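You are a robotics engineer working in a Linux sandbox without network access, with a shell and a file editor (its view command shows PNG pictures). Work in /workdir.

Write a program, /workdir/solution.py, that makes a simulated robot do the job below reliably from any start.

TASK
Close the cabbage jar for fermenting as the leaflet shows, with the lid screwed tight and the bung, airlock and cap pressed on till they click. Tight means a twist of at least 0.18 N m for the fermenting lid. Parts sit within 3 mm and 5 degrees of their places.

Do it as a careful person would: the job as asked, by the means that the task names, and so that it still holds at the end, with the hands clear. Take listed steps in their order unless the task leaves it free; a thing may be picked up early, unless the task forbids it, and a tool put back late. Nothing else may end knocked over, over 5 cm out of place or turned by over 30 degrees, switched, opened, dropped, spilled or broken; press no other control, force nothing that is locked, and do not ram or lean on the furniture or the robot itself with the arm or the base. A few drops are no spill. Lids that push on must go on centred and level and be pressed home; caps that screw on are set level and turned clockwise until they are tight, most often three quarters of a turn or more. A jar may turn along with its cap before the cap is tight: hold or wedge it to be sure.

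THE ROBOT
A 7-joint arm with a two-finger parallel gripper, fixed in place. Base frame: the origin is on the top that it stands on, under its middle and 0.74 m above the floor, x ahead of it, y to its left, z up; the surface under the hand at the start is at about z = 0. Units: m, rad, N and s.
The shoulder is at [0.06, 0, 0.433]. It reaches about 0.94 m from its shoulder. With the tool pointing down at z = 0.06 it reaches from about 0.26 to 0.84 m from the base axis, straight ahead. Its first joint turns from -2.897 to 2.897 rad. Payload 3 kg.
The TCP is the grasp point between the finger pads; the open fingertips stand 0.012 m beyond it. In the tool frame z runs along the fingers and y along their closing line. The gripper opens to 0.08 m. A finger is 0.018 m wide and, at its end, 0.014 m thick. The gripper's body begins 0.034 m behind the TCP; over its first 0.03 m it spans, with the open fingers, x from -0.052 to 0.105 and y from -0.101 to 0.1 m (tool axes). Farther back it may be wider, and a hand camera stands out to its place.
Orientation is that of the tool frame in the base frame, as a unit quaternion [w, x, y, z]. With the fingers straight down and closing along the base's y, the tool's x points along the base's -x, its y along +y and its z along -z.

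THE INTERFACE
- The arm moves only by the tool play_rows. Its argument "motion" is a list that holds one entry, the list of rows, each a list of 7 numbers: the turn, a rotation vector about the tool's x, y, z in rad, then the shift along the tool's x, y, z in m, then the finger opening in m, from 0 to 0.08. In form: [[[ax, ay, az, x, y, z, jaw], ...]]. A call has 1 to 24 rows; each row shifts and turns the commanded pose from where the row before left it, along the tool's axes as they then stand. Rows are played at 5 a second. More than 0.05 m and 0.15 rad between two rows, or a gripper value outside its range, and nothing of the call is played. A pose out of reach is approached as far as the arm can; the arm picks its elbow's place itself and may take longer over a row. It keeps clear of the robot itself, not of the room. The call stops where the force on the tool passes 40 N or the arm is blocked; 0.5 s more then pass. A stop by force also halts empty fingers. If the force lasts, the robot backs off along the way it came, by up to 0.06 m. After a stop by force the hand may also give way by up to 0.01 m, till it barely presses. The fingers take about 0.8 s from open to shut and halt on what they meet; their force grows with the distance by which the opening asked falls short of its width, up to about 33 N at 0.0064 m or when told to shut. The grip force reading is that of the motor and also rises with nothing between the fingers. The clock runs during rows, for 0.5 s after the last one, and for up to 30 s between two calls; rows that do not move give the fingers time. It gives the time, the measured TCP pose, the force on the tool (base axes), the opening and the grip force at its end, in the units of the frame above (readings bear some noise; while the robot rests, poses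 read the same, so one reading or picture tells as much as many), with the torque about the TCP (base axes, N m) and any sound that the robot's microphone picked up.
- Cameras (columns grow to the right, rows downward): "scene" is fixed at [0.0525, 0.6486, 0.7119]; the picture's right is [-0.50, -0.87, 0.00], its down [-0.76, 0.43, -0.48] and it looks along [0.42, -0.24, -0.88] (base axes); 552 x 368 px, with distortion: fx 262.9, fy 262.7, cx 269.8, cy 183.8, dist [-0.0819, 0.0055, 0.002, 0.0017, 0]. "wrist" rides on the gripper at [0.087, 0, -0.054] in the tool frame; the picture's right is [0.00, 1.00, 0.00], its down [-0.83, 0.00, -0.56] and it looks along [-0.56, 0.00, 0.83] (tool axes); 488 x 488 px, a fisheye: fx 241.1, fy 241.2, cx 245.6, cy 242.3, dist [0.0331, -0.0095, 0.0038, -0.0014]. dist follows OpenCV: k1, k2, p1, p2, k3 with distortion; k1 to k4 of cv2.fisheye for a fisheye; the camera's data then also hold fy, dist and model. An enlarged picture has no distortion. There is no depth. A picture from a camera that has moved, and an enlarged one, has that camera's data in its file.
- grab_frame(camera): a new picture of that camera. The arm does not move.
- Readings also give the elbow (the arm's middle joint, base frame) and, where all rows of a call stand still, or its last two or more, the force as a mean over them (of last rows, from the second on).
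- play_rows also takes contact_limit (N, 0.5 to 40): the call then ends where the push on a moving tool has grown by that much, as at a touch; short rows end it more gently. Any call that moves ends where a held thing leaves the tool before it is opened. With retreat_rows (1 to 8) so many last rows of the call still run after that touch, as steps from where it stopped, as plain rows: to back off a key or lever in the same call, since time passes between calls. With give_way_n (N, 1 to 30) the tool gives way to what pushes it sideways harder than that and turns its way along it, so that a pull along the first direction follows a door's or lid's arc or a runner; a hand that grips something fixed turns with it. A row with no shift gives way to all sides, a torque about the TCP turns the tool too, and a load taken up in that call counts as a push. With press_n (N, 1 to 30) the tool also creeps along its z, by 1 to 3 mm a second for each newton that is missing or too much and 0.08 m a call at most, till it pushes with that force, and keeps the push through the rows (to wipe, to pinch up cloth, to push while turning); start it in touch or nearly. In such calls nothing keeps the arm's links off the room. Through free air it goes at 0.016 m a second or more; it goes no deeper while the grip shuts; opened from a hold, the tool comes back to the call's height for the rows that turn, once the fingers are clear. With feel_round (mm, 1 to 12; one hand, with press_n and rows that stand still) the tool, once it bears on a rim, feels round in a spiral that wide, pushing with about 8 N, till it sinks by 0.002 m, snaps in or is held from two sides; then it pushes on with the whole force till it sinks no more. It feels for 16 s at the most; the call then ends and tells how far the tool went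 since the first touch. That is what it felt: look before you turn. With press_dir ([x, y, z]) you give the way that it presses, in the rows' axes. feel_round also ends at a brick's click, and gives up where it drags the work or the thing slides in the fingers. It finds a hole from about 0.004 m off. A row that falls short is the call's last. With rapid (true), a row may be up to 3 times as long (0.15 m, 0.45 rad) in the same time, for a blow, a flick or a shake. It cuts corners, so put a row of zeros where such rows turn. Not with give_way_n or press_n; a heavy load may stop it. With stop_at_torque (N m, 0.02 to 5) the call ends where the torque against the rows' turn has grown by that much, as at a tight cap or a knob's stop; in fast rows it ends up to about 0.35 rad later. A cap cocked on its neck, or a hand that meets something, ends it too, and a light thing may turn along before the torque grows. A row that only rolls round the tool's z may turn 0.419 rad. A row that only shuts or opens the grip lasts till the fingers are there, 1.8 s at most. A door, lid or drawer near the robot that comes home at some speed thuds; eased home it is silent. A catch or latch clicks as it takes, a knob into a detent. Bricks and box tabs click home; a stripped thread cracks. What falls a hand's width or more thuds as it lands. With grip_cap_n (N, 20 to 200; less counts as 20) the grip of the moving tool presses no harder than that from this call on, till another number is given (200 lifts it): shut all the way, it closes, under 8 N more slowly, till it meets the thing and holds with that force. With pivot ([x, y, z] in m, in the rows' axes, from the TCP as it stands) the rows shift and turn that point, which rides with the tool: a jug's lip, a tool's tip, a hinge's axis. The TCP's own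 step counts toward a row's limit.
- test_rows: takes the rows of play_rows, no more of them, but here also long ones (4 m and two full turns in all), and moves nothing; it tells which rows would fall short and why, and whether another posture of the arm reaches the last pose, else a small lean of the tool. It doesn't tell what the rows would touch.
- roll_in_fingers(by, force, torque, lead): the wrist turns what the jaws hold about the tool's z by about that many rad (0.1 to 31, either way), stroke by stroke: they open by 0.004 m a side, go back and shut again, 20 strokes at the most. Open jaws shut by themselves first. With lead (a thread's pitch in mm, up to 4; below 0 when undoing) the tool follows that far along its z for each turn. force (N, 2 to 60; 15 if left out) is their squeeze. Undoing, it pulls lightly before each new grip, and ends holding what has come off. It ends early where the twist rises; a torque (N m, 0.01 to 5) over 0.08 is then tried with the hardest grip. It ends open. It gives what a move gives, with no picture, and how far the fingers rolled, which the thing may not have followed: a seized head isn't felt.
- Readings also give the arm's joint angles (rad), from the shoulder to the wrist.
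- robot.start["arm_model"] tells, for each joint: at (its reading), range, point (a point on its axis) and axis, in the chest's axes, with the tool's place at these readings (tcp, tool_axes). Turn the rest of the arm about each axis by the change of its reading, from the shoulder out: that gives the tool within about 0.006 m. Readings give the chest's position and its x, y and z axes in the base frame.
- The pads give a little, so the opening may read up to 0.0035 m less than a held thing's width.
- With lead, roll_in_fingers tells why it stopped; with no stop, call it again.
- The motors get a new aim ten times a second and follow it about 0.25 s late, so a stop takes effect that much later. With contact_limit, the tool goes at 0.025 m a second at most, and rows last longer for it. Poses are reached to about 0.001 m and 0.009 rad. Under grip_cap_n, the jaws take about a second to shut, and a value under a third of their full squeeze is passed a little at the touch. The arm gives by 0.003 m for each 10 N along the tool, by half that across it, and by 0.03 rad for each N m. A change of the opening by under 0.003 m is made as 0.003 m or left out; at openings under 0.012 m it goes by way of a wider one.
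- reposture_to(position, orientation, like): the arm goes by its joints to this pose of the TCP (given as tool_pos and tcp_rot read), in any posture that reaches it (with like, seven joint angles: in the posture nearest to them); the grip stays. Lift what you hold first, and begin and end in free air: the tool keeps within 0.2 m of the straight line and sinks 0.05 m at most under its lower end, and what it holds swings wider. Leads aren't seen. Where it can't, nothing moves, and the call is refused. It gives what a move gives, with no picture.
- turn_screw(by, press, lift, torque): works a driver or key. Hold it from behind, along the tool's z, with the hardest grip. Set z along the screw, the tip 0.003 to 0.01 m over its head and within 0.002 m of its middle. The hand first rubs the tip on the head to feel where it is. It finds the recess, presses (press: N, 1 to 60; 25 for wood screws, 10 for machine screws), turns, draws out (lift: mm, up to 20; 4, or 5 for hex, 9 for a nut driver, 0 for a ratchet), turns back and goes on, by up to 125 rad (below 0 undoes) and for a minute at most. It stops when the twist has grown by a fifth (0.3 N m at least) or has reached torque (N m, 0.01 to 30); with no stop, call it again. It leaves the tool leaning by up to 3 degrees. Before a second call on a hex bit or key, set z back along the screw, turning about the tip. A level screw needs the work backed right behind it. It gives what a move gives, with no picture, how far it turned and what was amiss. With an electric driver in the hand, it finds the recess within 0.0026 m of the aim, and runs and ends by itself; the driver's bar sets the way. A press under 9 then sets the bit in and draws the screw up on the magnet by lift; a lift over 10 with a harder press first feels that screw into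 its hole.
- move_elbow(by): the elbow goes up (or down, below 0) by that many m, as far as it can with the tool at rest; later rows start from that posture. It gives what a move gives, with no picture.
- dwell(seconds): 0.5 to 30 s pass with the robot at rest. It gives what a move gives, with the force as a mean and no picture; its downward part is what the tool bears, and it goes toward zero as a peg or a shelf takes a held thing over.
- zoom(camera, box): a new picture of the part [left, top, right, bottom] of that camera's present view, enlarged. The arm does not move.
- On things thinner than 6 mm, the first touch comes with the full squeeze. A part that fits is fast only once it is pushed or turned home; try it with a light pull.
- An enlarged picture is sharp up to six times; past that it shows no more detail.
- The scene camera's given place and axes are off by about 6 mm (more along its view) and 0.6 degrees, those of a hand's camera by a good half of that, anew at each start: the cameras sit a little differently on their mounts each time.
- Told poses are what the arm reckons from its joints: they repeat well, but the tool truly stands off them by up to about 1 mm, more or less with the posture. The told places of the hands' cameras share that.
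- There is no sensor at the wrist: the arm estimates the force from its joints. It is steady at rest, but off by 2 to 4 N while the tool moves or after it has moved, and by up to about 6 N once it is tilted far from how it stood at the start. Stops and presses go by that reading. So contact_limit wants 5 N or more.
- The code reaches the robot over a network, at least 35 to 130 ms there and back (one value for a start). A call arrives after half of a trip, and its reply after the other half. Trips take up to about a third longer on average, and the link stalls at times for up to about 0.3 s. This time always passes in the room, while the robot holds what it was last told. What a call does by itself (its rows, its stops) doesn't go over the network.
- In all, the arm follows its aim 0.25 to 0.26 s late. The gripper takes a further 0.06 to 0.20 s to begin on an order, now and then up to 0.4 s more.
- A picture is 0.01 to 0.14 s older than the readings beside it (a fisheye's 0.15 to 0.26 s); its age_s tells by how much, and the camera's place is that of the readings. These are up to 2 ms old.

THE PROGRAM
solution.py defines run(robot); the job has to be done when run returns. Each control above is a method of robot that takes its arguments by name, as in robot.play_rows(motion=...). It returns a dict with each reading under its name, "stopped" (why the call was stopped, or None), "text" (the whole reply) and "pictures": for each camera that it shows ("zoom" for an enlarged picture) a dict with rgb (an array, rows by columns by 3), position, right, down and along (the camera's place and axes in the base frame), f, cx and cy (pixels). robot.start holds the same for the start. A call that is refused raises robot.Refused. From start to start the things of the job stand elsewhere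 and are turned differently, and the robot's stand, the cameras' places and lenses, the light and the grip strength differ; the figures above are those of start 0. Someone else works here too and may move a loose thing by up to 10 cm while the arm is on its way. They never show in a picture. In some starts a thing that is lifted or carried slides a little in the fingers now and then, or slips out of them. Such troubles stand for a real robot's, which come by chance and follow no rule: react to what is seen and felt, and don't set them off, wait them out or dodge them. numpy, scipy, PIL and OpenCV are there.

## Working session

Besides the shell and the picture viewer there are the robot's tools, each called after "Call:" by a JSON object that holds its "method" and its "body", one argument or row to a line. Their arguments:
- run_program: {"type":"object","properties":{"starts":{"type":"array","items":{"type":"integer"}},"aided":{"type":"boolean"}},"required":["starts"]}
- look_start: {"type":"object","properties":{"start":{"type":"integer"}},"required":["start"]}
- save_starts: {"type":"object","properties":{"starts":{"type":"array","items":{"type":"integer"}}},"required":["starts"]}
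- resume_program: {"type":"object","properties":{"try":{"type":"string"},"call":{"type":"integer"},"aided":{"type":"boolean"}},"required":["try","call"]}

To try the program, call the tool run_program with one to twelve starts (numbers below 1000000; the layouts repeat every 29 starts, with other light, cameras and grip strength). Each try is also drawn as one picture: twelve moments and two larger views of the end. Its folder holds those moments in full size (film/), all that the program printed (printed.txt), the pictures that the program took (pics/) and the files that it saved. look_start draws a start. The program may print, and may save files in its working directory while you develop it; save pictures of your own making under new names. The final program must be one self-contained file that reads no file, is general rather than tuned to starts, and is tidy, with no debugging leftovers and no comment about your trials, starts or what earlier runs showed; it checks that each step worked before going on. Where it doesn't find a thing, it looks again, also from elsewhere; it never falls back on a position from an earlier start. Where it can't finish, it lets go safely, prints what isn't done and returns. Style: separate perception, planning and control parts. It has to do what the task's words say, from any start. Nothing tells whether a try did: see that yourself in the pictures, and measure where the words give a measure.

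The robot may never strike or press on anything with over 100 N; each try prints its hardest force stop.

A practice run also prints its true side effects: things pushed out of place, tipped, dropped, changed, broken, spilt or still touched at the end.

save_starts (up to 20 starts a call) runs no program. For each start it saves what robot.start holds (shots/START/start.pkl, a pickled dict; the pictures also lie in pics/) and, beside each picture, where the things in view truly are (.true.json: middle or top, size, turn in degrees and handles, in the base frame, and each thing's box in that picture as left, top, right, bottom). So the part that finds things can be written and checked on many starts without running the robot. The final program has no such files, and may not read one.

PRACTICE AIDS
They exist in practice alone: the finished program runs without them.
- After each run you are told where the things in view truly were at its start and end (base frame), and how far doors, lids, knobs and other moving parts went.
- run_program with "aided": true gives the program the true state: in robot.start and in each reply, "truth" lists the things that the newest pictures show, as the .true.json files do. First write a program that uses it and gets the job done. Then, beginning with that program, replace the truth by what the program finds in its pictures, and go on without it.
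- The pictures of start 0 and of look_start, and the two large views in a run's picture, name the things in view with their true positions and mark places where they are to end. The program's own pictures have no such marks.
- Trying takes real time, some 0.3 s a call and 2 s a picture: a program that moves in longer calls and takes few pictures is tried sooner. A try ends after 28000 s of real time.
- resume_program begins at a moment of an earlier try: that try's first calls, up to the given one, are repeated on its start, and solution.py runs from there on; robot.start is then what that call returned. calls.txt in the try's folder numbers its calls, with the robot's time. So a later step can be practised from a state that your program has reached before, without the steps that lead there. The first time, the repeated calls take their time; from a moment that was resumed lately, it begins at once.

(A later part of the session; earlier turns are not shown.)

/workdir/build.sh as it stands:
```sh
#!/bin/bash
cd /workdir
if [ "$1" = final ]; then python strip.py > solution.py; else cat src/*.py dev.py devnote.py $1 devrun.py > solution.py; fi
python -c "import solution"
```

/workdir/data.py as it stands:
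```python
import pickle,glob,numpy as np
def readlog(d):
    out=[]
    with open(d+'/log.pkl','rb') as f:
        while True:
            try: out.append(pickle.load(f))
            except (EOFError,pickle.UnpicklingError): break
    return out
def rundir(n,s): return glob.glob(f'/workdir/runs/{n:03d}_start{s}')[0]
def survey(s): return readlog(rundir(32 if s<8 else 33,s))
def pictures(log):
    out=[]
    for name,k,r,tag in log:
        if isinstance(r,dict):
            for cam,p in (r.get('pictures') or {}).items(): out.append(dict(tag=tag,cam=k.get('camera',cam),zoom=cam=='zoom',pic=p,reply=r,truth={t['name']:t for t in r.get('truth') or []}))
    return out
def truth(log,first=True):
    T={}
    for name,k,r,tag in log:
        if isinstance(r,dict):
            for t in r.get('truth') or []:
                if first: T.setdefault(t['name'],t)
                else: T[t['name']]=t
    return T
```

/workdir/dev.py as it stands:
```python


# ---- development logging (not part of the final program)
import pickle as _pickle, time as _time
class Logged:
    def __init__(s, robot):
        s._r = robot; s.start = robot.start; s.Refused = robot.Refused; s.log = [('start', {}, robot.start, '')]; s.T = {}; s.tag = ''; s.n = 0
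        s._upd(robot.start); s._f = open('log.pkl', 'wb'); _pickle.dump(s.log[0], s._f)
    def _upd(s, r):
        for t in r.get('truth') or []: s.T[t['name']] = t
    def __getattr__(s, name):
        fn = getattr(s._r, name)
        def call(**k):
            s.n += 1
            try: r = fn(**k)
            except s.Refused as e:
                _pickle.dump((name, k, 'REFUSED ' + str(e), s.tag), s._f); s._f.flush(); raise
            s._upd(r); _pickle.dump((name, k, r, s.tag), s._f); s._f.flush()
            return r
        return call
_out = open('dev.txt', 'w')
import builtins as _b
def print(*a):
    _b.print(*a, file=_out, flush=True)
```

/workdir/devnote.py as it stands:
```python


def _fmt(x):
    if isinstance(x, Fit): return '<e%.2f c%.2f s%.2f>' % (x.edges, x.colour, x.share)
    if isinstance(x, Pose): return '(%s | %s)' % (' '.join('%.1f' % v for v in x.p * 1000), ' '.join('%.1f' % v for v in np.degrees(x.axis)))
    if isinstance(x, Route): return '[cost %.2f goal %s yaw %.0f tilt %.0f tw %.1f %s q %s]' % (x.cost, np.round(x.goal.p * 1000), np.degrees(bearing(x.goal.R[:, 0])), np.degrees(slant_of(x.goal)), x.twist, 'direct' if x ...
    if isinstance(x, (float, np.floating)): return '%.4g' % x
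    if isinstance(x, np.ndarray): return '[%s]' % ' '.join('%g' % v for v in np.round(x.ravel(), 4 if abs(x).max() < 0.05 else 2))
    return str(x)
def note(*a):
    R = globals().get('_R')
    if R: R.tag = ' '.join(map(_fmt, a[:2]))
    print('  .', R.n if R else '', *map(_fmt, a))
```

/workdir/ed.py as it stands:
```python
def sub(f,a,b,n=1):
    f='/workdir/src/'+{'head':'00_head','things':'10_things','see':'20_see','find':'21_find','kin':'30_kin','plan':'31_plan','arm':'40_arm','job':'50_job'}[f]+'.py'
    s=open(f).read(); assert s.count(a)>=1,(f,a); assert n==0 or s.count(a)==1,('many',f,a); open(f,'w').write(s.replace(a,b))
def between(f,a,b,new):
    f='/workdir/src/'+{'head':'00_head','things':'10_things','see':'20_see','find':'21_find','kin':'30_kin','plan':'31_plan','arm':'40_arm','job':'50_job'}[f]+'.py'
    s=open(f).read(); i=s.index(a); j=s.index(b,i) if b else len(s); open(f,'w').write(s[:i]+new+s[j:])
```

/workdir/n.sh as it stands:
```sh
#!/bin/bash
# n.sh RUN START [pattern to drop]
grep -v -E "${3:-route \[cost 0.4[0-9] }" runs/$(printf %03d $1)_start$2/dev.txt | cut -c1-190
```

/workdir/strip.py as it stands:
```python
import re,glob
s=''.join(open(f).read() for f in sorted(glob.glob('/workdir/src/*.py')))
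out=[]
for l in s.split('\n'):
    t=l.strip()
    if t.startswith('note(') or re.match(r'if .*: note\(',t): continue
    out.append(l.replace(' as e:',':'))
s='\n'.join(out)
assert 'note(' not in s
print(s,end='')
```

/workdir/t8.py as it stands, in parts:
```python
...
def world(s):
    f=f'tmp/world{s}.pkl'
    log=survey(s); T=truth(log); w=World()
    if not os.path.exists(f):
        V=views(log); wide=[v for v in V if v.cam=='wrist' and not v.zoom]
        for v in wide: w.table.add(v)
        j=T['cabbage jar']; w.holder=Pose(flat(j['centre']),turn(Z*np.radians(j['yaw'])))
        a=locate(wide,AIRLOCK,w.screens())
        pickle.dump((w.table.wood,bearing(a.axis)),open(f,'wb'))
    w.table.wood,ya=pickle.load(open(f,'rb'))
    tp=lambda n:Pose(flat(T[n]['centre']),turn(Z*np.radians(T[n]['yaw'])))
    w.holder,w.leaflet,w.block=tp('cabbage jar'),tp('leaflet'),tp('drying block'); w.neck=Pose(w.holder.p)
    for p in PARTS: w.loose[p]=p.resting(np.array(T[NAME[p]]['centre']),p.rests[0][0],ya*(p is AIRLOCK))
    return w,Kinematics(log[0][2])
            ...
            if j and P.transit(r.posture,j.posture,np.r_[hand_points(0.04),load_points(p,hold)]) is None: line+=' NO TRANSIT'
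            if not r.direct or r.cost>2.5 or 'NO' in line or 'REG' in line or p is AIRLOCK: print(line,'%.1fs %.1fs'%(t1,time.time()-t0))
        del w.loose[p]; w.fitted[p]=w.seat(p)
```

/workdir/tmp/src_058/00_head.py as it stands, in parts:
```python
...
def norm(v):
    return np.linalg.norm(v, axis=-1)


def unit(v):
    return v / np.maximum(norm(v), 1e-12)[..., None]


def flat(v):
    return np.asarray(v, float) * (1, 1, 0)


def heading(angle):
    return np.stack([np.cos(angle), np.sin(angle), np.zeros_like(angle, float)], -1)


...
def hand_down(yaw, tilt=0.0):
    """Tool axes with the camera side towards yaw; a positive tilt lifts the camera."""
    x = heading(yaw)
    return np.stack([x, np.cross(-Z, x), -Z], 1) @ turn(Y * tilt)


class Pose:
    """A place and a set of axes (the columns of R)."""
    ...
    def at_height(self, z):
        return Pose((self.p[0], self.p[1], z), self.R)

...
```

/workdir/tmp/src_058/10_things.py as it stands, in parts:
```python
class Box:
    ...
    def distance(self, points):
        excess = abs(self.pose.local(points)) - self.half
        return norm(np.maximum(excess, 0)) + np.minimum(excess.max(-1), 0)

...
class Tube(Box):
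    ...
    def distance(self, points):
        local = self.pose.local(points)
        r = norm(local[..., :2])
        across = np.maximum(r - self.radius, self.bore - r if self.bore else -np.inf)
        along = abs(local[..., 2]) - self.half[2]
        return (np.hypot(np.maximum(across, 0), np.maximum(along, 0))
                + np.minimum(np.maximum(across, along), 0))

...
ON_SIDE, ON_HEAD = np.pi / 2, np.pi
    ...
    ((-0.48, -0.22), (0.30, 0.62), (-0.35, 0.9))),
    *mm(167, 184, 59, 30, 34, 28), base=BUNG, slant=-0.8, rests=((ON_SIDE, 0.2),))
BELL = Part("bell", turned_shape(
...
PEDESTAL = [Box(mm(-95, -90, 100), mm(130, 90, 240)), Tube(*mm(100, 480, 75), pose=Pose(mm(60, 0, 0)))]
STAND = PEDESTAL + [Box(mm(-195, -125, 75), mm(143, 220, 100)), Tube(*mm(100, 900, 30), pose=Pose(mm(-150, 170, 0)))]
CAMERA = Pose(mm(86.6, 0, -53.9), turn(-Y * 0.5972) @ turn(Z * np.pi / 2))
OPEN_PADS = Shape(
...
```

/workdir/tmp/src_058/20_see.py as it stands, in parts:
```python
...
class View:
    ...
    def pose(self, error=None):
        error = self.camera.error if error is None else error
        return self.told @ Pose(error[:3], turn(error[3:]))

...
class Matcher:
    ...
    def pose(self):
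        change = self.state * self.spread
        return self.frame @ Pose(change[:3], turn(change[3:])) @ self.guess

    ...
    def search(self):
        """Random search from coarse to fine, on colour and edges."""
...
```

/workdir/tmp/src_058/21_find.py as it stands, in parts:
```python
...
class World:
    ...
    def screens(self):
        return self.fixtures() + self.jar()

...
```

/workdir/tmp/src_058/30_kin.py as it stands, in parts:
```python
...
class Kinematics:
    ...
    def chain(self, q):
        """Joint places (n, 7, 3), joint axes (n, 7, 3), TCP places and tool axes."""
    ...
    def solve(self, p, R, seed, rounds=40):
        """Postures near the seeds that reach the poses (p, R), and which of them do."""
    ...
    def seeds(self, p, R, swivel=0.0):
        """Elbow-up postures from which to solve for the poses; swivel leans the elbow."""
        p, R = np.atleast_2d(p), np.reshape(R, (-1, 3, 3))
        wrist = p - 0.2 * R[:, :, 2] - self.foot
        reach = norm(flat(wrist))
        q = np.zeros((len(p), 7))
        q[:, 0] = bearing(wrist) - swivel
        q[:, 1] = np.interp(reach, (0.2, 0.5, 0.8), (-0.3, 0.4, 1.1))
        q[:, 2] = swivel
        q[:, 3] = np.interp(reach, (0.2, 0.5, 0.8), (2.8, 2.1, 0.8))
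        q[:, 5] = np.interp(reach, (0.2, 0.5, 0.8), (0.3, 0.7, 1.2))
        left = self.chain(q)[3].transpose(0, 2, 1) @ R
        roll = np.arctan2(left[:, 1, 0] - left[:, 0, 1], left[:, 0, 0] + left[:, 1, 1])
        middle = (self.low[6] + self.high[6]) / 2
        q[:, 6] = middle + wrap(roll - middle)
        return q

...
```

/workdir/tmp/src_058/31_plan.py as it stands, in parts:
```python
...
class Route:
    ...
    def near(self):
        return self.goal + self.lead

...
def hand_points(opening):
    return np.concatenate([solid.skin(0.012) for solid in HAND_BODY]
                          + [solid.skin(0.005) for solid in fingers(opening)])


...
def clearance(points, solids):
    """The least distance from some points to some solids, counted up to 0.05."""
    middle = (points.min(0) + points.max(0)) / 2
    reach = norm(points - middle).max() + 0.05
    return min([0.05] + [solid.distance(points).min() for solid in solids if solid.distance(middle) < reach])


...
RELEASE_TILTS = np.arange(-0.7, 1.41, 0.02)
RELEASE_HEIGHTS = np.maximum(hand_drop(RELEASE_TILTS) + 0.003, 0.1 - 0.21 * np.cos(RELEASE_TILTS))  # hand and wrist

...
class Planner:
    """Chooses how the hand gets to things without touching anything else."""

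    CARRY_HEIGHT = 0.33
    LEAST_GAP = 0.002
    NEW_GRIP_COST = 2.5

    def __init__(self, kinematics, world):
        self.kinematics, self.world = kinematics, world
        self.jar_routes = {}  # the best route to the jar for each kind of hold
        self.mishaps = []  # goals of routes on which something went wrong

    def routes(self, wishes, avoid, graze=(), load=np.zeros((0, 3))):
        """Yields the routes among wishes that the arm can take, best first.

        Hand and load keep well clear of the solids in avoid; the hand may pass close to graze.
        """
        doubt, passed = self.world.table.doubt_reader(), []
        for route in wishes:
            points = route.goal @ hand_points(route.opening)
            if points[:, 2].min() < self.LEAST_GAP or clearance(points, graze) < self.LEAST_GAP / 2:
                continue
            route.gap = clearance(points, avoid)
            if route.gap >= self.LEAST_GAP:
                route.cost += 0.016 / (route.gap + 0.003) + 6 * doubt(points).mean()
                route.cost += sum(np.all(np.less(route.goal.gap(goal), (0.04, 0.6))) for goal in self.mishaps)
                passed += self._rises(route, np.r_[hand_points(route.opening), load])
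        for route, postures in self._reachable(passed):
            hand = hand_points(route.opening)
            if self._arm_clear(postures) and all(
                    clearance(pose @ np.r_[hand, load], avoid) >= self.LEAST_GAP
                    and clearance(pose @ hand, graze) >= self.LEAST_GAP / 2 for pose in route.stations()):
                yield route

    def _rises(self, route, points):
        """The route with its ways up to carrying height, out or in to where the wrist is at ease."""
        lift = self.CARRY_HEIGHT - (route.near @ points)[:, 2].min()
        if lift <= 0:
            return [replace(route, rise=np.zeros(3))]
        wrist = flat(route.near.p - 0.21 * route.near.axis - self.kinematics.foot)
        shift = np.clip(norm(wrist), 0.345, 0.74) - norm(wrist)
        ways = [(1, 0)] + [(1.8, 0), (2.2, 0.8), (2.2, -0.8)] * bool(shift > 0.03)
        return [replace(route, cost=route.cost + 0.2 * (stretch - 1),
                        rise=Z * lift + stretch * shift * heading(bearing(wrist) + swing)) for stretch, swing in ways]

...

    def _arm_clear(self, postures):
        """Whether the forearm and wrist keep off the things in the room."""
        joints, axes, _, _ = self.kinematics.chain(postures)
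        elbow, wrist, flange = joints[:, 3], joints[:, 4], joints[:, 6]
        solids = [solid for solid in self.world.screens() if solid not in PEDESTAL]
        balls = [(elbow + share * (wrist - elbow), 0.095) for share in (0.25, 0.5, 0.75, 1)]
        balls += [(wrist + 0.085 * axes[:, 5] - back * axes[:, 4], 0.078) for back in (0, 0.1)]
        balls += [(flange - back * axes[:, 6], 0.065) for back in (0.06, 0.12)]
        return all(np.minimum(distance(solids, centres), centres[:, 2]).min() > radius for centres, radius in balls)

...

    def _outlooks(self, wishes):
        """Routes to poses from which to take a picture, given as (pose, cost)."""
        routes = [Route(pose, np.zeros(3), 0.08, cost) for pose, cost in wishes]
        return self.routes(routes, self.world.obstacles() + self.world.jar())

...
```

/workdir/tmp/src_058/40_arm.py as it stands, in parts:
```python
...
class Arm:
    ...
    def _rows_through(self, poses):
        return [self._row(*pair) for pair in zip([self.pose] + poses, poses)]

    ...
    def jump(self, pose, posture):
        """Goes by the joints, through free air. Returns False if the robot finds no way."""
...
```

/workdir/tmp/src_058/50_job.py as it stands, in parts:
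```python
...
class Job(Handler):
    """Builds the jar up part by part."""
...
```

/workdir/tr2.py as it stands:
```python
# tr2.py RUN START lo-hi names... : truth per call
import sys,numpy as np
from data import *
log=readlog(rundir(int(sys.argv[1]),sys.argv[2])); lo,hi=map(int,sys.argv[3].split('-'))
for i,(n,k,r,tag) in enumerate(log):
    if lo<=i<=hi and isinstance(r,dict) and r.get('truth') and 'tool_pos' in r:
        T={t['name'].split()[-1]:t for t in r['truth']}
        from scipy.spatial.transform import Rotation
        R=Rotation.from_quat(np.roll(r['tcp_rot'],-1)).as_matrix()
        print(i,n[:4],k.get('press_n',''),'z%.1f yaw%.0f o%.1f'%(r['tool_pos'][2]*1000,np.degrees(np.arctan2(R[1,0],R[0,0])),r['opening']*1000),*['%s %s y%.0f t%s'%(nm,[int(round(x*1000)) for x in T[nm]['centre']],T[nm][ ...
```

```bash
cd /workdir && for d in runs/056_start[678] runs/059_start{9,12,13,14}; do echo $d; sed -n '/===== bung/,/===== airlock/p' $d/dev.txt | grep -E "pressed|mouth|eased|turned|slipped|on jar|again" | cut -c1-110; done
```

```text
runs/056_start6
  . 229 at mouth [-0.31 0.17 12.09] 0.006988
  . 232 pressed 10 [-0.06 1 2.68] [-3.9, 3.3, 2.3] False
  . 233 pressed 15 [-0.16 1.1 -0.32] [-9.7, 2.7, 15.4] False
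  . 234 pressed 20 [-0.06 1.1 -0.32] [-8.5, 4.3, 17.8] False
  . 235 pressed 25 [-0.06 1.1 -0.42] [-11.0, 3.9, 26.3] False
  . 236 pressed 30 [-0.06 1.1 -0.42] [-13.1, 3.4, 32.1] False
bung: the hand touched something as it turned
  . 247 on jar bung <e0.86 c0.96 s1.00> (0.6 -0.3 0.2 | -0.1 0.0 57.3)
  . 266 gripped again [0.11 -0.63 -0.37] 0.0231 0.3 [-2.1, -1.0, -0.1]
  . 267 turned -0.2 [-0.37 0.27 0.26] [-1.0, -1.8, 0.0] 0.2 False
  . 268 turned -0.4 [-0.19 0.16 0.36] [-2.1, 1.9, -0.6] 6.3 True
  . 277 on jar bung <e0.85 c0.98 s1.00> (-0.1 -0.1 0.6 | -0.4 0.0 57.3)
runs/056_start7
  . 224 at mouth [-1.01 0.63 11.57] 0.004113
  . 227 pressed 10 [-0.2 -0.07 -0.03] [-3.5, -1.5, 11.2] False
  . 228 pressed 15 [-0.2 -0.07 -0.03] [-3.7, -1.6, 12.9] False
  . 229 pressed 20 [-0.1 -0.07 -0.03] [-5.7, -2.6, 18.5] False
  . 230 pressed 25 [-0.1 0.13 -1.93] [-7.1, -2.3, 23.8] False
  . 231 pressed 30 [-0.1 0.23 -3.43] [-9.0, -4.1, 30.0] False
  . 242 gripped again [0.11 -0.32 0.81] 0.0245 4.7 [-0.8, -0.3, 0.4]
  . 243 turned -0.2 [-0.14 -0.16 -0.81] [-1.2, 0.4, 1.2] 4.1 False
  . 244 turned -0.4 [0.23 0.38 -0.71] [-0.1, 0.5, 1.6] 4.5 True
  . 253 on jar bung <e0.69 c0.96 s1.00> (-0.1 -0.0 0.4 | 0.4 0.2 57.3)
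runs/056_start8
  . 242 at mouth [0.23 -0.21 12.26] 0.004152
  . 245 pressed 10 [0.78 -0.72 2.66] [-2.7, -2.3, 10.7] False
  . 246 pressed 15 [0.87 -0.62 2.66] [-1.9, -3.5, 15.1] False
  . 247 pressed 20 [1.07 -0.52 2.56] [-3.5, -4.3, 19.9] False
  . 248 pressed 25 [1.37 -0.52 2.36] [-5.3, -5.1, 24.9] False
  . 249 pressed 30 [1.57 -0.42 2.26] [-7.6, -5.7, 29.9] False
  . 259 gripped again [0.1 -0.31 -0] 0.0246 5.1 [0.9, 0.6, 1.0]
  . 260 turned -0.2 [0.11 -0.38 -0.1] [1.1, 1.1, 0.2] 4.3 True
  . 269 on jar bung <e0.88 c0.97 s1.00> (0.2 0.3 1.4 | 0.9 -0.7 57.3)
runs/059_start9
  . 208 at mouth [0.44 0.28 12.73] 0.003973
  . 211 pressed 10 [-0.55 0.29 -0.17] [-5.0, 2.4, 10.6] False
  . 212 pressed 15 [-0.45 0.29 -0.17] [-7.1, 1.9, 16.9] False
  . 213 pressed 20 [-0.25 0.29 -0.17] [-7.7, 2.1, 19.4] False
  . 214 pressed 25 [-0.25 0.39 -0.27] [-7.6, -0.7, 24.5] False
  . 215 pressed 30 [-0.15 0.39 -0.27] [-8.0, 2.2, 30.2] False
  . 216 eased [-0.25 0.29 -0.38] [-2.7, 1.9, 3.0]
  . 222 gripped again [0.09 -0.09 -0.04] 0.0234 0 [-0.3, 0.0, 0.6]
  . 223 turned -0.2 [0.33 0.07 0.03] [0.9, 0.6, 0.6] 0.7 False
  . 224 turned -0.4 [-0.47 0.32 0.23] [1.6, 0.2, 0.7] 0.2 False
  . 225 turned -0.6 [0.43 -0.23 0.43] [2.0, -0.3, 0.4] 1.7 True
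  . 226 eased [0.43 -0.23 0.43] [2.1, -0.5, 0.0]
  . 235 on jar bung <e0.92 c0.97 s1.00> (-0.5 -0.1 0.3 | 0.3 -1.4 57.3)
runs/059_start12
  . 232 at mouth [0.33 0.36 12.2] 0.003155
  . 235 pressed 10 [-0.24 0.41 6.2] [-4.6, -4.1, 9.7] False
  . 236 pressed 15 [0.16 0.51 3.99] [-7.7, -2.8, 14.5] False
  . 237 pressed 20 [0.06 0.71 -0.61] [-7.4, -2.2, 19.8] True
  . 238 eased [0.06 0.71 -0.6] [-4.5, -0.8, 5.7]
  . 239 eased [0.06 0.71 -0.6] [-3.0, 0.3, 0.2]
  . 248 on jar bung <e0.95 c0.97 s1.00> (0.2 0.0 -0.3 | 0.0 0.0 57.3)
runs/059_start13
  . 204 at mouth [0.29 -0.2 11.9] 0.001963
  . 207 pressed 10 [0.66 -0.37 0.3] [-1.3, 2.7, 7.8] False
  . 208 pressed 15 [0.66 -0.37 0.2] [-0.3, 4.1, 13.4] False
  . 209 pressed 20 [0.76 -0.47 0.2] [-2.6, 5.7, 21.7] False
  . 210 pressed 25 [0.86 -0.47 0.2] [-4.0, 3.6, 24.2] False
  . 211 pressed 30 [0.86 -0.57 0.2] [-5.6, 4.6, 29.8] False
  . 212 eased [0.66 -0.27 -0.1] [-0.5, 2.0, 4.0]
  . 218 gripped again [0.07 -0.18 -0.24] 0.0243 5.4 [0.7, -0.6, -1.2]
  . 219 turned -0.2 [0.25 0.04 0.33] [0.4, -0.2, -2.8] 5.3 False
bung: it slipped out of the fingers
  . 229 on jar bung <e0.92 c0.96 s1.00> (-0.1 -1.1 0.5 | 0.0 0.2 57.3)
  . 238 eased [-0.47 1.02 0.56] [1.4, 1.0, 0.0]
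  . 247 on jar bung <e0.92 c0.98 s1.00> (0.1 0.2 0.5 | -0.1 0.7 57.3)
runs/059_start14
  . 256 at mouth [0.31 0.32 11.77] 0.005905
  . 259 pressed 10 [0.25 1.14 0.56] [-3.3, -1.1, 10.9] False
  . 260 pressed 15 [0.25 1.14 0.47] [-2.2, -0.7, 15.1] False
  . 261 pressed 20 [0.35 1.24 0.47] [-4.1, -1.3, 20.3] False
  . 262 pressed 25 [0.25 1.04 -1.43] [-6.4, 0.3, 23.6] False
  . 263 pressed 30 [0.55 0.94 -3.04] [-9.5, 0.0, 32.0] False
  . 264 eased [0.45 0.84 -3.04] [-0.4, 1.9, 4.6]
  . 275 gripped again [0.38 0.43 -0.15] 0.0245 10.7 [0.4, 2.5, -0.1]
  . 276 turned -0.2 [-0.17 -0.66 0.05] [-0.1, -2.2, 1.7] 8.4 True
  . 277 eased [-0.17 -0.66 0.05] [-0.2, -2.2, 1.6]
  . 286 on jar bung <e0.94 c0.97 s1.00> (0.2 -0.1 1.1 | 0.4 1.1 57.3)
```

```bash
cd /workdir && ./n.sh 59 9 "route \[cost 0.4" | sed -n '/===== airlock/,$p' | cut -c1-210 | head -42; python tr2.py 59 9 268-300 airlock | cut -c1-130 | head -30
```

```text
  . 235 ===== airlock
  . 235 route [cost 3.12 goal [ 268. -266.   18.] yaw 128 tilt 20 tw 0.0 REGRIP q [-0.9 -0.3  0.   2.5  0.   1.2  0. ]]
  . 243 close look airlock <e0.13 c0.03 s1.00>
  . 247 route [cost 3.31 goal [ 247. -207.   26.] yaw -50 tilt -30 tw 0.0 REGRIP q [-0.8 -0.3 -0.   2.6  0.   1.4 -3.1]]
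  . 255 close look airlock <e0.87 c0.40 s1.00> 1.6<e0.87 c0.40 s1.00> 1.6<e0.87 c0.40 s1.00>
  . 255 correction 0.001832 0.0624 0.03575
  . 256 route [cost 3.28 goal [ 247. -209.   26.] yaw -46 tilt -30 tw 0.0 REGRIP q [-0.8 -0.3  0.   2.6 -0.   1.4 -3.2]]
  . 264 close look airlock <e0.86 c0.40 s1.00> 1.6<e0.86 c0.40 s1.00> 1.6<e0.86 c0.40 s1.00>
  . 264 correction 0.0001744 0.0003624 0.03918
  . 268 gripped airlock 0.0324 18.8 [-0.0004 -0.0001 -0.0003]
airlock: it slipped out of the fingers
  . 280 route [cost 0.81 goal [373. 280. 400.] yaw 70 tilt -6 tw 0.0 direct q [ 1.6 -0.4 -0.8  2.4 -0.4  1.1 -3.3]]
  . 289 route [cost 0.81 goal [119. 416. 400.] yaw 111 tilt -6 tw 0.0 direct q [ 2.3 -0.4 -0.8  2.4 -0.4  1.1 -3.3]]
  . 296 route [cost 0.81 goal [480.  13. 400.] yaw 30 tilt -6 tw 0.0 direct q [ 0.9 -0.4 -0.8  2.4 -0.4  1.1 -3.3]]
  . 302 route [cost 1.44 goal [408. 392.  18.] yaw 92 tilt 46 tw 0.0 direct q [ 0.2 -0.1  0.5  2.5  1.4  0.7  1.1]]
  . 307 gone airlock <e0.35 c0.25 s1.00>
  . 311 route [cost 0.81 goal [316. 333. 400.] yaw 81 tilt -6 tw 0.0 direct q [ 1.8 -0.4 -0.8  2.4 -0.4  1.1 -3.3]]
  . 320 route [cost 0.81 goal [ 41. 420. 400.] yaw 121 tilt -6 tw 0.0 direct q [ 2.5 -0.4 -0.8  2.4 -0.4  1.1 -3.3]]
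  . 324 route [cost 1.34 goal [410. 370.  18.] yaw -16 tilt 46 tw 0.0 direct q [ 1.3 -0.  -0.2  2.4 -1.1  0.9 -1. ]]
  . 328 gone airlock <e0.37 c0.29 s1.00>
  . 332 route [cost 0.81 goal [377. 275. 400.] yaw 70 tilt -6 tw 0.0 direct q [ 1.6 -0.4 -0.8  2.4 -0.4  1.1 -3.3]]
  . 341 route [cost 0.81 goal [125. 415. 400.] yaw 110 tilt -6 tw 0.0 direct q [ 2.3 -0.4 -0.8  2.4 -0.4  1.1 -3.3]]
  . 348 route [cost 0.81 goal [480.   6. 400.] yaw 30 tilt -6 tw 0.0 direct q [ 0.9 -0.4 -0.8  2.4 -0.4  1.1 -3.3]]
  . 354 route [cost 1.41 goal [409. 373.  18.] yaw 92 tilt 46 tw 0.0 direct q [ 0.2 -0.2  0.4  2.6  1.4  0.7  1.1]]
  . 363 close look airlock <e0.15 c0.23 s1.00>
  . 368 route [cost 0.81 goal [323. 327. 400.] yaw 80 tilt -6 tw 0.0 direct q [ 1.7 -0.4 -0.8  2.4 -0.4  1.1 -3.3]]
  . 377 route [cost 0.81 goal [ 51. 420. 400.] yaw 120 tilt -6 tw 0.0 direct q [ 2.4 -0.4 -0.8  2.4 -0.4  1.1 -3.3]]
  . 384 route [cost 1.34 goal [410. 370.  18.] yaw -18 tilt 46 tw 0.0 direct q [ 1.3 -0.  -0.2  2.4 -1.1  0.9 -1. ]]
  . 388 gone airlock <e0.35 c0.32 s1.00>
  . 391 route [cost 0.81 goal [377. 275. 400.] yaw 70 tilt -6 tw 0.0 direct q [ 1.6 -0.4 -0.8  2.4 -0.4  1.1 -3.3]]
  . 400 route [cost 0.81 goal [125. 415. 400.] yaw 110 tilt -6 tw 0.0 direct q [ 2.3 -0.4 -0.8  2.4 -0.4  1.1 -3.3]]
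  . 407 route [cost 0.81 goal [480.   6. 400.] yaw 29 tilt -6 tw 0.0 direct q [ 0.9 -0.4 -0.8  2.4 -0.4  1.1 -3.3]]
  . 413 route [cost 1.41 goal [409. 373.  18.] yaw 91 tilt 46 tw 0.0 direct q [ 0.2 -0.2  0.4  2.6  1.4  0.7  1.1]]
  . 422 close look airlock <e0.19 c0.23 s1.00>
  . 427 route [cost 0.81 goal [323. 327. 400.] yaw 80 tilt -6 tw 0.0 direct q [ 1.7 -0.4 -0.8  2.4 -0.4  1.1 -3.3]]
  . 436 route [cost 0.81 goal [ 51. 420. 400.] yaw 120 tilt -6 tw 0.0 direct q [ 2.4 -0.4 -0.8  2.4 -0.4  1.1 -3.3]]
  . 440 route [cost 1.34 goal [411. 370.  18.] yaw -17 tilt 46 tw 0.0 direct q [ 1.3 -0.  -0.2  2.4 -1.1  0.9 -1. ]]
  . 444 gone airlock <e0.36 c0.32 s1.00>
airlock: the airlock is never where it was last seen
  . 449 route [cost 0.81 goal [377. 275. 400.] yaw 70 tilt -6 tw 0.0 direct q [ 1.6 -0.4 -0.8  2.4 -0.4  1.1 -3.3]]
  . 458 route [cost 0.81 goal [126. 415. 400.] yaw 110 tilt -6 tw 0.0 direct q [ 2.3 -0.4 -0.8  2.4 -0.4  1.1 -3.3]]
  . 465 route [cost 0.81 goal [480.   6. 400.] yaw 29 tilt -6 tw 0.0 direct q [ 0.9 -0.4 -0.8  2.4 -0.4  1.1 -3.3]]
268 play  z26.0 yaw-46 o32.4 airlock [256, -219, 17] y-137 t90 
269 play  z74.6 yaw-46 o32.4 airlock [276, -239, 65] y-137 t90 
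270 play  z352.4 yaw-46 o32.4 airlock [275, -239, 343] y-137 t90 
271 repo  z352.5 yaw-44 o32.4 airlock [477, -14, 344] y-149 t95 
272 repo  z356.5 yaw-45 o32.4 airlock [450, 328, 347] y-136 t90 
274 play  z118.7 yaw-45 o32.4 airlock [448, 330, 109] y-136 t90 
275 play  z87.3 yaw-45 o27.7 airlock [406, 387, 43] y165 t159 thud
276 play  z87.2 yaw-45 o45.6 airlock [409, 372, 40] y163 t180 
```

```bash
cd /workdir && cat > x8.py <<'E'

def run(robot):
    job = Job(robot); arm, k = job.arm, job.planner.kinematics
    out = []
    for az in (0.68, 0.3, 0.0, -0.4, -0.9, -1.4, 1.1, 1.5):
        for rel in (np.pi, np.pi * 0.75, np.pi / 2, -np.pi / 2):
            top = Pose(k.foot + 0.42 * heading(az) + 0.36 * Z, hand_down(az + rel))
            q, ok = k.solve(top.p, top.R, k.seeds(top.p, top.R))
            if not ok[0] or not arm.jump(top, q[0]): continue
            for z in (0.03, 0.09, 0.14, 0.19, 0.25):
                poses = [top.at_height(z)] + [top.at_height(z) + -heading(az) * d for d in np.arange(0.08, 0.30, 0.01)]
                text = robot.test_rows(motion=[arm._rows_through(poses)])["text"]
                m = re.search(r'\(row (\d+): (.*?); short by (\S+) m', text)
                if m:
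                    p = poses[int(m.group(1)) - 1] + heading(az) * float(m.group(3))
                    pts = p @ hand_points(0.08)
                    print('az %.1f rel %.0f z %.2f r %.0f gap %.0f %.0f' % (az, np.degrees(rel), z, 1000 * norm(flat(p.p) - k.foot), 1000 * PEDESTAL[0].distance(pts).min(), 1000 * PEDESTAL[1].distance(pts).min()), m.group(2)[:40], m.group(3))
                    out.append((az, rel, z, p.p, p.R, m.group(2), float(m.group(3))))
                else: print(az, rel, z, text[:100])
    _pickle.dump(out, open('self.pkl', 'wb'))
E
./build.sh x8.py
```

```text
(no output)
```

Call:
{"method": "run_program", "body": {
  "starts": [10],
  "aided": true
}}

```text
start 10: the program ran to its end; ended at 102 s after 192 calls; force stops 0; side effects: none; picture: runs/060_start10/film.png
truly, at the start (base frame, m): follower disc middle [0.085, 0.274, 0.025], turned -23.0 degrees; stoneware weight middle [0.053, 0.55, 0.02], turned -54.0 degrees; rim seal middle [0.228, 0.403, 0.006], turned -101.0 degrees; airlock bell middle [0.351, -0.003, 0.016], turned -9.0 degrees; fermenting lid middle [0.388, 0.474, 0.021], turned -147.0 degrees; rubber bung middle [0.297, -0.067, 0.011], turned 152.0 degrees; airlock middle [0.139, -0.254, 0.017], turned -41.0 degrees; airlock cap middle [0.278, 0.01, 0.008], turned -118.0 degrees
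truly, at the end (base frame, m): follower disc middle [0.085, 0.274, 0.025], turned -23.0 degrees; stoneware weight middle [0.053, 0.55, 0.02], turned -54.0 degrees; rim seal middle [0.228, 0.403, 0.006], turned -101.0 degrees; airlock bell middle [0.351, -0.003, 0.016], turned -9.0 degrees; fermenting lid middle [0.388, 0.474, 0.021], turned -147.0 degrees; rubber bung middle [0.297, -0.067, 0.011], turned 152.0 degrees; airlock middle [0.139, -0.254, 0.017], turned -41.0 degrees; airlock cap middle [0.278, 0.01, 0.008], turned -118.0 degrees; cabbage jar middle [0.255, 0.16, 0.079], turned -90.0 degrees
az 1.5 rel 90 z 0.25 r 279 gap 96 103 the arm would meet the robot's body 0.009
az 1.5 rel -90 z 0.03 r 319 gap 125 143 the arm would meet the robot's body 0.009
az 1.5 rel -90 z 0.09 r 276 gap 82 100 the arm would meet the robot's body 0.006
az 1.5 rel -90 z 0.14 r 201 gap 7 25 the arm would meet the robot's body 0.011
az 1.5 rel -90 z 0.19 r 261 gap 67 85 joint 4 at its end (1 is at the shoulder 0.011
az 1.5 rel -90 z 0.25 r 276 gap 93 100 the arm would meet the robot's body 0.006
```

```bash
cd /workdir && grep "^az" runs/060_start10/dev.txt | sed "s/the arm would meet the robot's body/BODY/; s/joint \([0-9]\) at its end.*shoulder/J\1/" | awk '{k=$2" "$4; a[k]=a[k]"  | "$8" g"$10" "$12; if(!(k in o)){o[k]=++n; key[n]=k}} END{for(i=1;i<=n;i++) print key[i], a[key[i]]}'; grep -v "^az" runs/060_start10/dev.txt | head
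```

```text
0.7 180   | 233 g7 BODY  | 214 g-8 BODY  | 205 g-15 BODY  | 264 g37 BODY  | 275 g69 BODY
0.7 135   | 255 g61 BODY  | 174 g5 BODY  | 166 g-0 BODY  | 265 g69 BODY  | 276 g93 BODY
0.7 90   | 229 g18 J6  | 215 g5 joint  | 206 g-2 BODY  | 265 g53 BODY  | 299 g98 J4
0.7 -90   | 226 g15 J6  | 214 g4 joint  | 204 g-3 BODY  | 264 g52 BODY  | 276 g78 BODY
0.3 180   | 206 g9 BODY  | 212 g15 joint  | 204 g8 BODY  | 255 g56 J4  | 275 g90 BODY
0.3 135   | 200 g9 BODY  | 170 g-10 BODY  | 164 g-13 BODY  | 256 g65 J4  | 276 g99 BODY
0.3 90   | 199 g14 BODY  | 204 g19 BODY  | 205 g20 BODY  | 256 g69 J4  | 299 g118 J4
0.3 -90   | 203 g18 BODY  | 215 g29 joint  | 204 g19 BODY  | 255 g68 J4  | 276 g98 BODY
0.0 180   | 199 g13 BODY  | 211 g25 BODY  | 202 g16 BODY  | 255 g69 J4  | 258 g88 J4
0.0 135   | 176 g8 BODY  | 169 g1 BODY  | 162 g-6 BODY  | 256 g88 J4  | 258 g103 J4
0.0 90   | 190 g19 BODY  | 215 g44 joint  | 202 g31 BODY  | 256 g85 J4  | 259 g98 J4
0.0 -90   | 201 g30 BODY  | 212 g41 joint  | 201 g30 BODY  | 255 g84 J4  | 258 g97 J4
-0.4 180   | 224 g21 J6  | 212 g10 joint  | 200 g-1 BODY  | 255 g49 J4  | 258 g72 J4
-0.4 135   | 204 g12 BODY  | 164 g-18 BODY  | 160 g-19 BODY  | 256 g63 J4  | 258 g78 joint
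-0.4 90   | 205 g13 BODY  | 199 g8 BODY  | 199 g8 BODY  | 256 g60 J4  | 258 g76 joint
-0.4 -90   | 201 g10 BODY  | 214 g22 joint  | 209 g17 joint  | 255 g59 J4  | 258 g76 J4
-0.9 180   | 264 g34 BODY  | 215 g-8 joint  | 209 g-12 joint  | 255 g25 J4  | 258 g57 joint
-0.9 135   | 208 g30 BODY  | 186 g12 BODY  | 158 g-9 BODY  | 256 g67 J4  | 259 g82 J4
-0.9 90   | 258 g43 BODY  | 215 g1 joint  | 195 g-12 BODY  | 256 g41 J4  | 258 g62 joint
-0.9 -90   | 256 g41 BODY  | 212 g-1 joint  | 194 g-12 BODY  | 255 g40 J4  | 258 g62 J4
-1.4 180   | 244 g33 BODY  | 200 g-11 BODY  | 191 g-20 BODY  | 255 g43 J4  | 258 g68 J4
-1.4 135   | 227 g32 J6  | 176 g-4 BODY  | 159 g-18 BODY  | 256 g59 J4  | 258 g79 joint
-1.4 90   | 238 g40 BODY  | 195 g-3 BODY  | 192 g-6 BODY  | 256 g57 J4  | 258 g74 J4
-1.4 -90   | 236 g38 BODY  | 212 g14 joint  | 190 g-8 BODY  | 255 g56 J4  | 258 g74 J4
1.1 180   | 323 g95 BODY  | 236 g8 BODY  | 205 g-16 BODY  | 261 g33 J4  | 275 g69 BODY
1.1 135   | 296 g94 BODY  | 215 g26 joint  | 169 g-4 BODY  | 262 g62 BODY  | 276 g87 BODY
1.1 90   | 331 g118 BODY  | 273 g60 BODY  | 205 g-4 BODY  | 262 g49 BODY  | 276 g77 BODY
1.1 -90   | 326 g113 BODY  | 271 g58 BODY  | 204 g-4 BODY  | 260 g47 J4  | 276 g77 BODY
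1.5 180   | 328 g120 BODY  | 235 g27 BODY  | 204 g-4 BODY  | 261 g53 J4  | 278 g86 BODY
1.5 135   | 305 g117 BODY  | 269 g81 BODY  | 169 g-16 BODY  | 263 g75 BODY  | 279 g101 BODY
1.5 90   | 320 g126 BODY  | 278 g84 BODY  | 204 g10 BODY  | 263 g69 BODY  | 279 g96 BODY
1.5 -90   | 319 g125 BODY  | 276 g82 BODY  | 201 g7 BODY  | 261 g67 J4  | 276 g93 BODY
  . 192 cpu 0.6415
```

```bash
cd /workdir && python - <<'E'
from ed import *
between('plan','    def _arm_clear(self, postures):','    def _outlooks(self','''    def _arm_gap(self, postures):
        """How far the elbow, forearm and wrist keep from the things in the room and from the shoulder."""
        joints, axes, tcp, tool = self.kinematics.chain(postures)
        elbow, wrist, flange = joints[:, 3], joints[:, 4], joints[:, 6]
        solids = [solid for solid in self.world.screens() if solid not in PEDESTAL]
        balls = [(elbow + share * (wrist - elbow), 0.095) for share in (0.25, 0.5, 0.75, 1)]
        balls += [(joints[:, 2], 0.12), (elbow, 0.12)]
        balls += [(wrist + 0.085 * axes[:, 5] - back * axes[:, 4], 0.078) for back in (0, 0.1)]
        balls += [(flange - back * axes[:, 6], 0.065) for back in (0.06, 0.12)]
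        gaps = [np.minimum(distance(solids, centres), centres[:, 2]).min() - radius for centres, radius in balls]
        return min(*gaps, norm(tcp - WRIST * tool[:, :, 2] - joints[:, 0]).min() - self.SHOULDER_ROOM)

    def transit(self, start, end, points):
        """Hops (pose, posture) from one posture to another that keep the arm and points of the tool clear."""
        def gaps(q):
            return np.array([clearance(self.kinematics.pose(q) @ points, self.world.screens()), self._arm_gap(q)])

        needed = np.min([(0.036, 0), gaps(start), gaps(end)], 0) * (0.7, 1) - (0, 0.02)
        height = max(self.kinematics.pose(q).p[2] for q in (start, end))
        middle = self.kinematics.pose((start + end) / 2).at_height(height)
        outward = unit(flat(middle.p - self.kinematics.foot))
        for lift, shift in ((0, 0), (0.04, 0), (0.04, 0.1), (0.04, -0.1), (0.14, 0.05), (0.1, 0.2)):
            via, reached = self.kinematics.solve(middle.p + Z * lift + outward * shift, middle.R, (start + end) / 2)
            legs = [(start, via[0]), (via[0], end)] if lift else [(start, end)]
            way = (q for leg in legs for q in np.linspace(*leg, 12)[1:])
            if (reached[0] or not lift) and all((gaps(q) > needed).all() for q in way):
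                hops = [q for a, b in legs for q in np.linspace(a, b, 2 + int(abs(b - a)[:6].max() / 1.1))[1:]]
                return [(self.kinematics.pose(q), q) for q in hops]
        return None

''')
sub('plan','if self._arm_clear(postures) and all(','if self._arm_gap(postures) > 0 and all(')
sub('plan','''    NEW_GRIP_COST = 2.5
''','''    SHOULDER_ROOM = 0.285  # the wrist stays this far from the shoulder
    NEW_GRIP_COST = 2.5
''')
sub('plan','0.1 - 0.21 * np.cos(RELEASE_TILTS))','0.1 - WRIST * np.cos(RELEASE_TILTS))')
sub('plan','route.near.p - 0.21 * route.near.axis','route.near.p - WRIST * route.near.axis')
sub('kin','wrist = p - 0.2 * R','wrist = p - WRIST * R')
sub('things','CAMERA = Pose(','WRIST = 0.21  # behind the TCP\nCAMERA = Pose(')
sub('things','rests=((ON_SIDE, 0.2),))','rests=((ON_SIDE, 0.2), (ON_HEAD, 0.2)))')
E
sed -i 's/a=locate(wide,AIRLOCK,w.screens())/a=locate(wide,AIRLOCK,AIRLOCK.rests[:1],w.screens())/; s/    for p in PARTS: w.loose\[p\]=p.resting/    place,across=w.leaflet.p,w.leaflet.R[:,1]; w.wall=w.table.edge(place,across*np.sign(across@(place-w.holder.p)))\n&/' t8.py
sed -i "s/if not r.direct or r.cost>2.5 or/if not r.direct or r.cost>2.5 or (j and abs(slant_of(j.goal))>0.1) or/" t8.py
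(python t8.py 10 2 4 6 0 1 3 5 > tmp/a.txt 2>&1 &  python t8.py 7 8 9 11 12 13 14 > tmp/b.txt 2>&1; wait); cat tmp/a.txt tmp/b.txt
```

```text
== 10 jar r 0.252 [60, 60, 60]
er disc r0.28 c3.5 t-30 sk0 REGRIP NOWHERE jar NONE 1.3s 1.9s
weight  r0.55 c2.9 t0 sk0 REGRIP NOWHERE jar NONE 1.1s 1.8s
lid     r0.58 c2.7 t15 sk0  jar c1.9 t15 tw1.0 6.7s 7.7s
bung    r0.25 c3.7 t22 sk0  jar c1.7 t22 tw-1.8 3.0s 3.2s
airlock r0.30 c3.9 t-30 sk0 REGRIP [0.08 0.44 0.03] jar c0.5 t-44 tw0.0 2.7s 5.4s
bell    r0.29 c4.7 t49 sk0 REGRIP [0.1  0.44 0.04] jar c1.6 t15 tw0.0 2.4s 3.6s
cap     r0.22 c4.1 t-22 sk0  jar c0.8 t-22 tw0.0 2.6s 2.9s
== 2 jar r 0.304 [0, 0, 0]
er disc r0.29 c2.0 t-7 sk0  jar c0.9 t-7 tw0.0 1.4s 1.5s
weight  r0.42 c1.6 t-7 sk0  jar c0.9 t-7 tw0.0 1.0s 1.2s
bung    r0.36 c3.1 t-15 sk0  jar c0.9 t-15 tw-1.8 2.2s 2.4s
airlock r0.42 c4.7 t10 sk30 REGRIP [0.42 0.27 0.02] jar c0.4 t-44 tw0.0 2.3s 5.9s
bell    r0.19  NO PICK 2.0
== 4 jar r 0.325 [0, 0, 0]
bung    r0.23 c6.4 t40 sk0 REGRIP [0.03 0.49 0.03] jar c1.1 t0 tw-1.8 2.1s 3.4s
airlock r0.17 c4.4 t-30 sk-0 REGRIP [0.03 0.5  0.03] jar c0.4 t-44 tw0.0 3.0s 5.8s
bell    r0.27 c2.1 t7 sk0  jar c0.7 t7 tw0.0 2.1s 2.2s
== 6 jar r 0.342 [0, 0, 0]
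er disc r0.24 c3.8 t15 sk0  jar c0.5 t15 tw0.0 1.2s 1.3s
weight  r0.79 c1.4 t-7 sk0  jar c0.6 t-7 tw0.0 0.8s 0.9s
airlock r0.36 c3.4 t-0 sk0 REGRIP [0.52 0.23 0.02] jar c0.4 t-44 tw0.0 1.9s 5.6s
bell    r0.34 c2.7 t7 sk0  jar c0.6 t7 tw0.0 1.7s 1.8s
== 0 jar r 0.500 [0, 0, 0]
weight  r0.81 c3.2 t15 sk0 REGRIP [0.2  0.67 0.04] jar c0.4 t0 tw0.0 0.9s 1.8s
airlock r0.52 c3.7 t0 sk15 REGRIP [-0.05  0.46  0.02] jar c0.4 t-44 tw0.0 2.1s 5.5s
== 1 jar r 0.433 [0, 0, 0]
im seal r0.82 c2.0 t-15 sk0  jar c0.4 t-15 tw0.0 1.2s 1.4s
airlock r0.31 c5.7 t-0 sk-30 REGRIP [0.46 0.47 0.02] jar c0.4 t-44 tw0.0 1.9s 5.3s
bell    r0.15 c5.0 t-30 sk0 REGRIP [0.44 0.49 0.04] jar c0.4 t0 tw0.0 1.0s 2.0s
== 3 jar r 0.469 [0, 0, 0]
weight  r0.79 c1.3 t7 sk0  jar c0.4 t7 tw0.0 0.8s 0.9s
im seal r0.83 c2.6 t15 sk0  jar c0.4 t15 tw0.0 1.3s 1.4s
bung    r0.42 c2.3 t-7 sk0  jar c0.5 t-7 tw-1.8 1.5s 1.6s
airlock r0.32 c3.2 t10 sk0 REGRIP [0.38 0.39 0.02] jar c0.4 t-44 tw0.0 2.1s 5.4s
bell    r0.12 c4.9 t57 sk0 REGRIP [0.37 0.38 0.04] jar c0.4 t0 tw0.0 1.0s 2.1s
== 5 jar r 0.403 [0, 0, 0]
lid     r0.82 c2.3 t15 sk0  jar c0.9 t15 tw5.2 2.3s 2.6s
bung    r0.31 c4.1 t57 sk0 REGRIP [-0.2  -0.32  0.03] jar c0.6 t0 tw-1.8 1.3s 2.8s
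airlock r0.23 c4.8 t34 sk-15 REGRIP [-0.2  -0.32  0.02] jar c0.4 t-44 tw0.0 2.2s 6.0s
== 7 jar r 0.402 [0, 0, 0]
airlock r0.18 c3.8 t20 sk0 REGRIP [0.37 0.42 0.02] jar c0.4 t-44 tw0.0 2.7s 6.1s
cap     r0.24 c2.4 t-7 sk0  jar c0.5 t-7 tw0.0 1.3s 1.4s
== 8 jar r 0.496 [0, 0, 0]
im seal r0.84 c3.0 t22 sk0  jar c0.4 t22 tw0.0 1.4s 1.5s
airlock r0.30 c3.6 t46 sk0  jar c0.4 t-44 tw0.0 2.0s 2.1s
cap     r0.23 c2.9 t-7 sk0  jar c0.4 t-7 tw0.0 1.1s 1.2s
== 9 jar r 0.382 [0, 0, 0]
bung    r0.31 c3.0 t-7 sk0  jar c0.6 t-7 tw-1.8 1.7s 1.9s
airlock r0.39 c3.1 t20 sk0 REGRIP [0.36 0.37 0.02] jar c0.4 t-44 tw0.0 1.9s 5.4s
bell    r0.17 c4.2 t-30 sk0 REGRIP [0.35 0.38 0.04] jar c0.5 t0 tw0.0 1.4s 2.5s
cap     r0.35 c2.0 t7 sk0  jar c0.5 t7 tw0.0 1.5s 1.6s
== 11 jar r 0.462 [0, 0, 0]
er disc r0.84 c3.5 t22 sk0 REGRIP [0.43 0.2  0.04] jar c0.4 t0 tw0.0 0.9s 1.9s
airlock r0.41 c5.8 t-0 sk-45 REGRIP [0.44 0.15 0.02] jar c0.4 t-44 tw0.0 2.1s 6.0s
== 12 jar r 0.433 [0, 0, 0]
weight  r0.84 c3.5 t30 sk0 REGRIP [0.3  0.45 0.04] jar c0.4 t0 tw0.0 0.8s 1.8s
airlock r0.31 c4.3 t-0 sk-30 REGRIP [0.31 0.44 0.02] jar c0.4 t-44 tw0.0 1.8s 5.2s
bell    r0.21 c3.1 t-15 sk0  jar c0.4 t-15 tw0.0 1.3s 1.4s
== 13 jar r 0.394 [0, 0, 0]
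airlock r0.39 c4.2 t0 sk30 REGRIP [0.52 0.01 0.02] jar c0.4 t-44 tw0.0 2.0s 5.5s
== 14 jar r 0.469 [0, 0, 0]
airlock r0.18 c2.0 t46 sk0  jar c0.4 t-44 tw0.0 2.1s 2.3s
```

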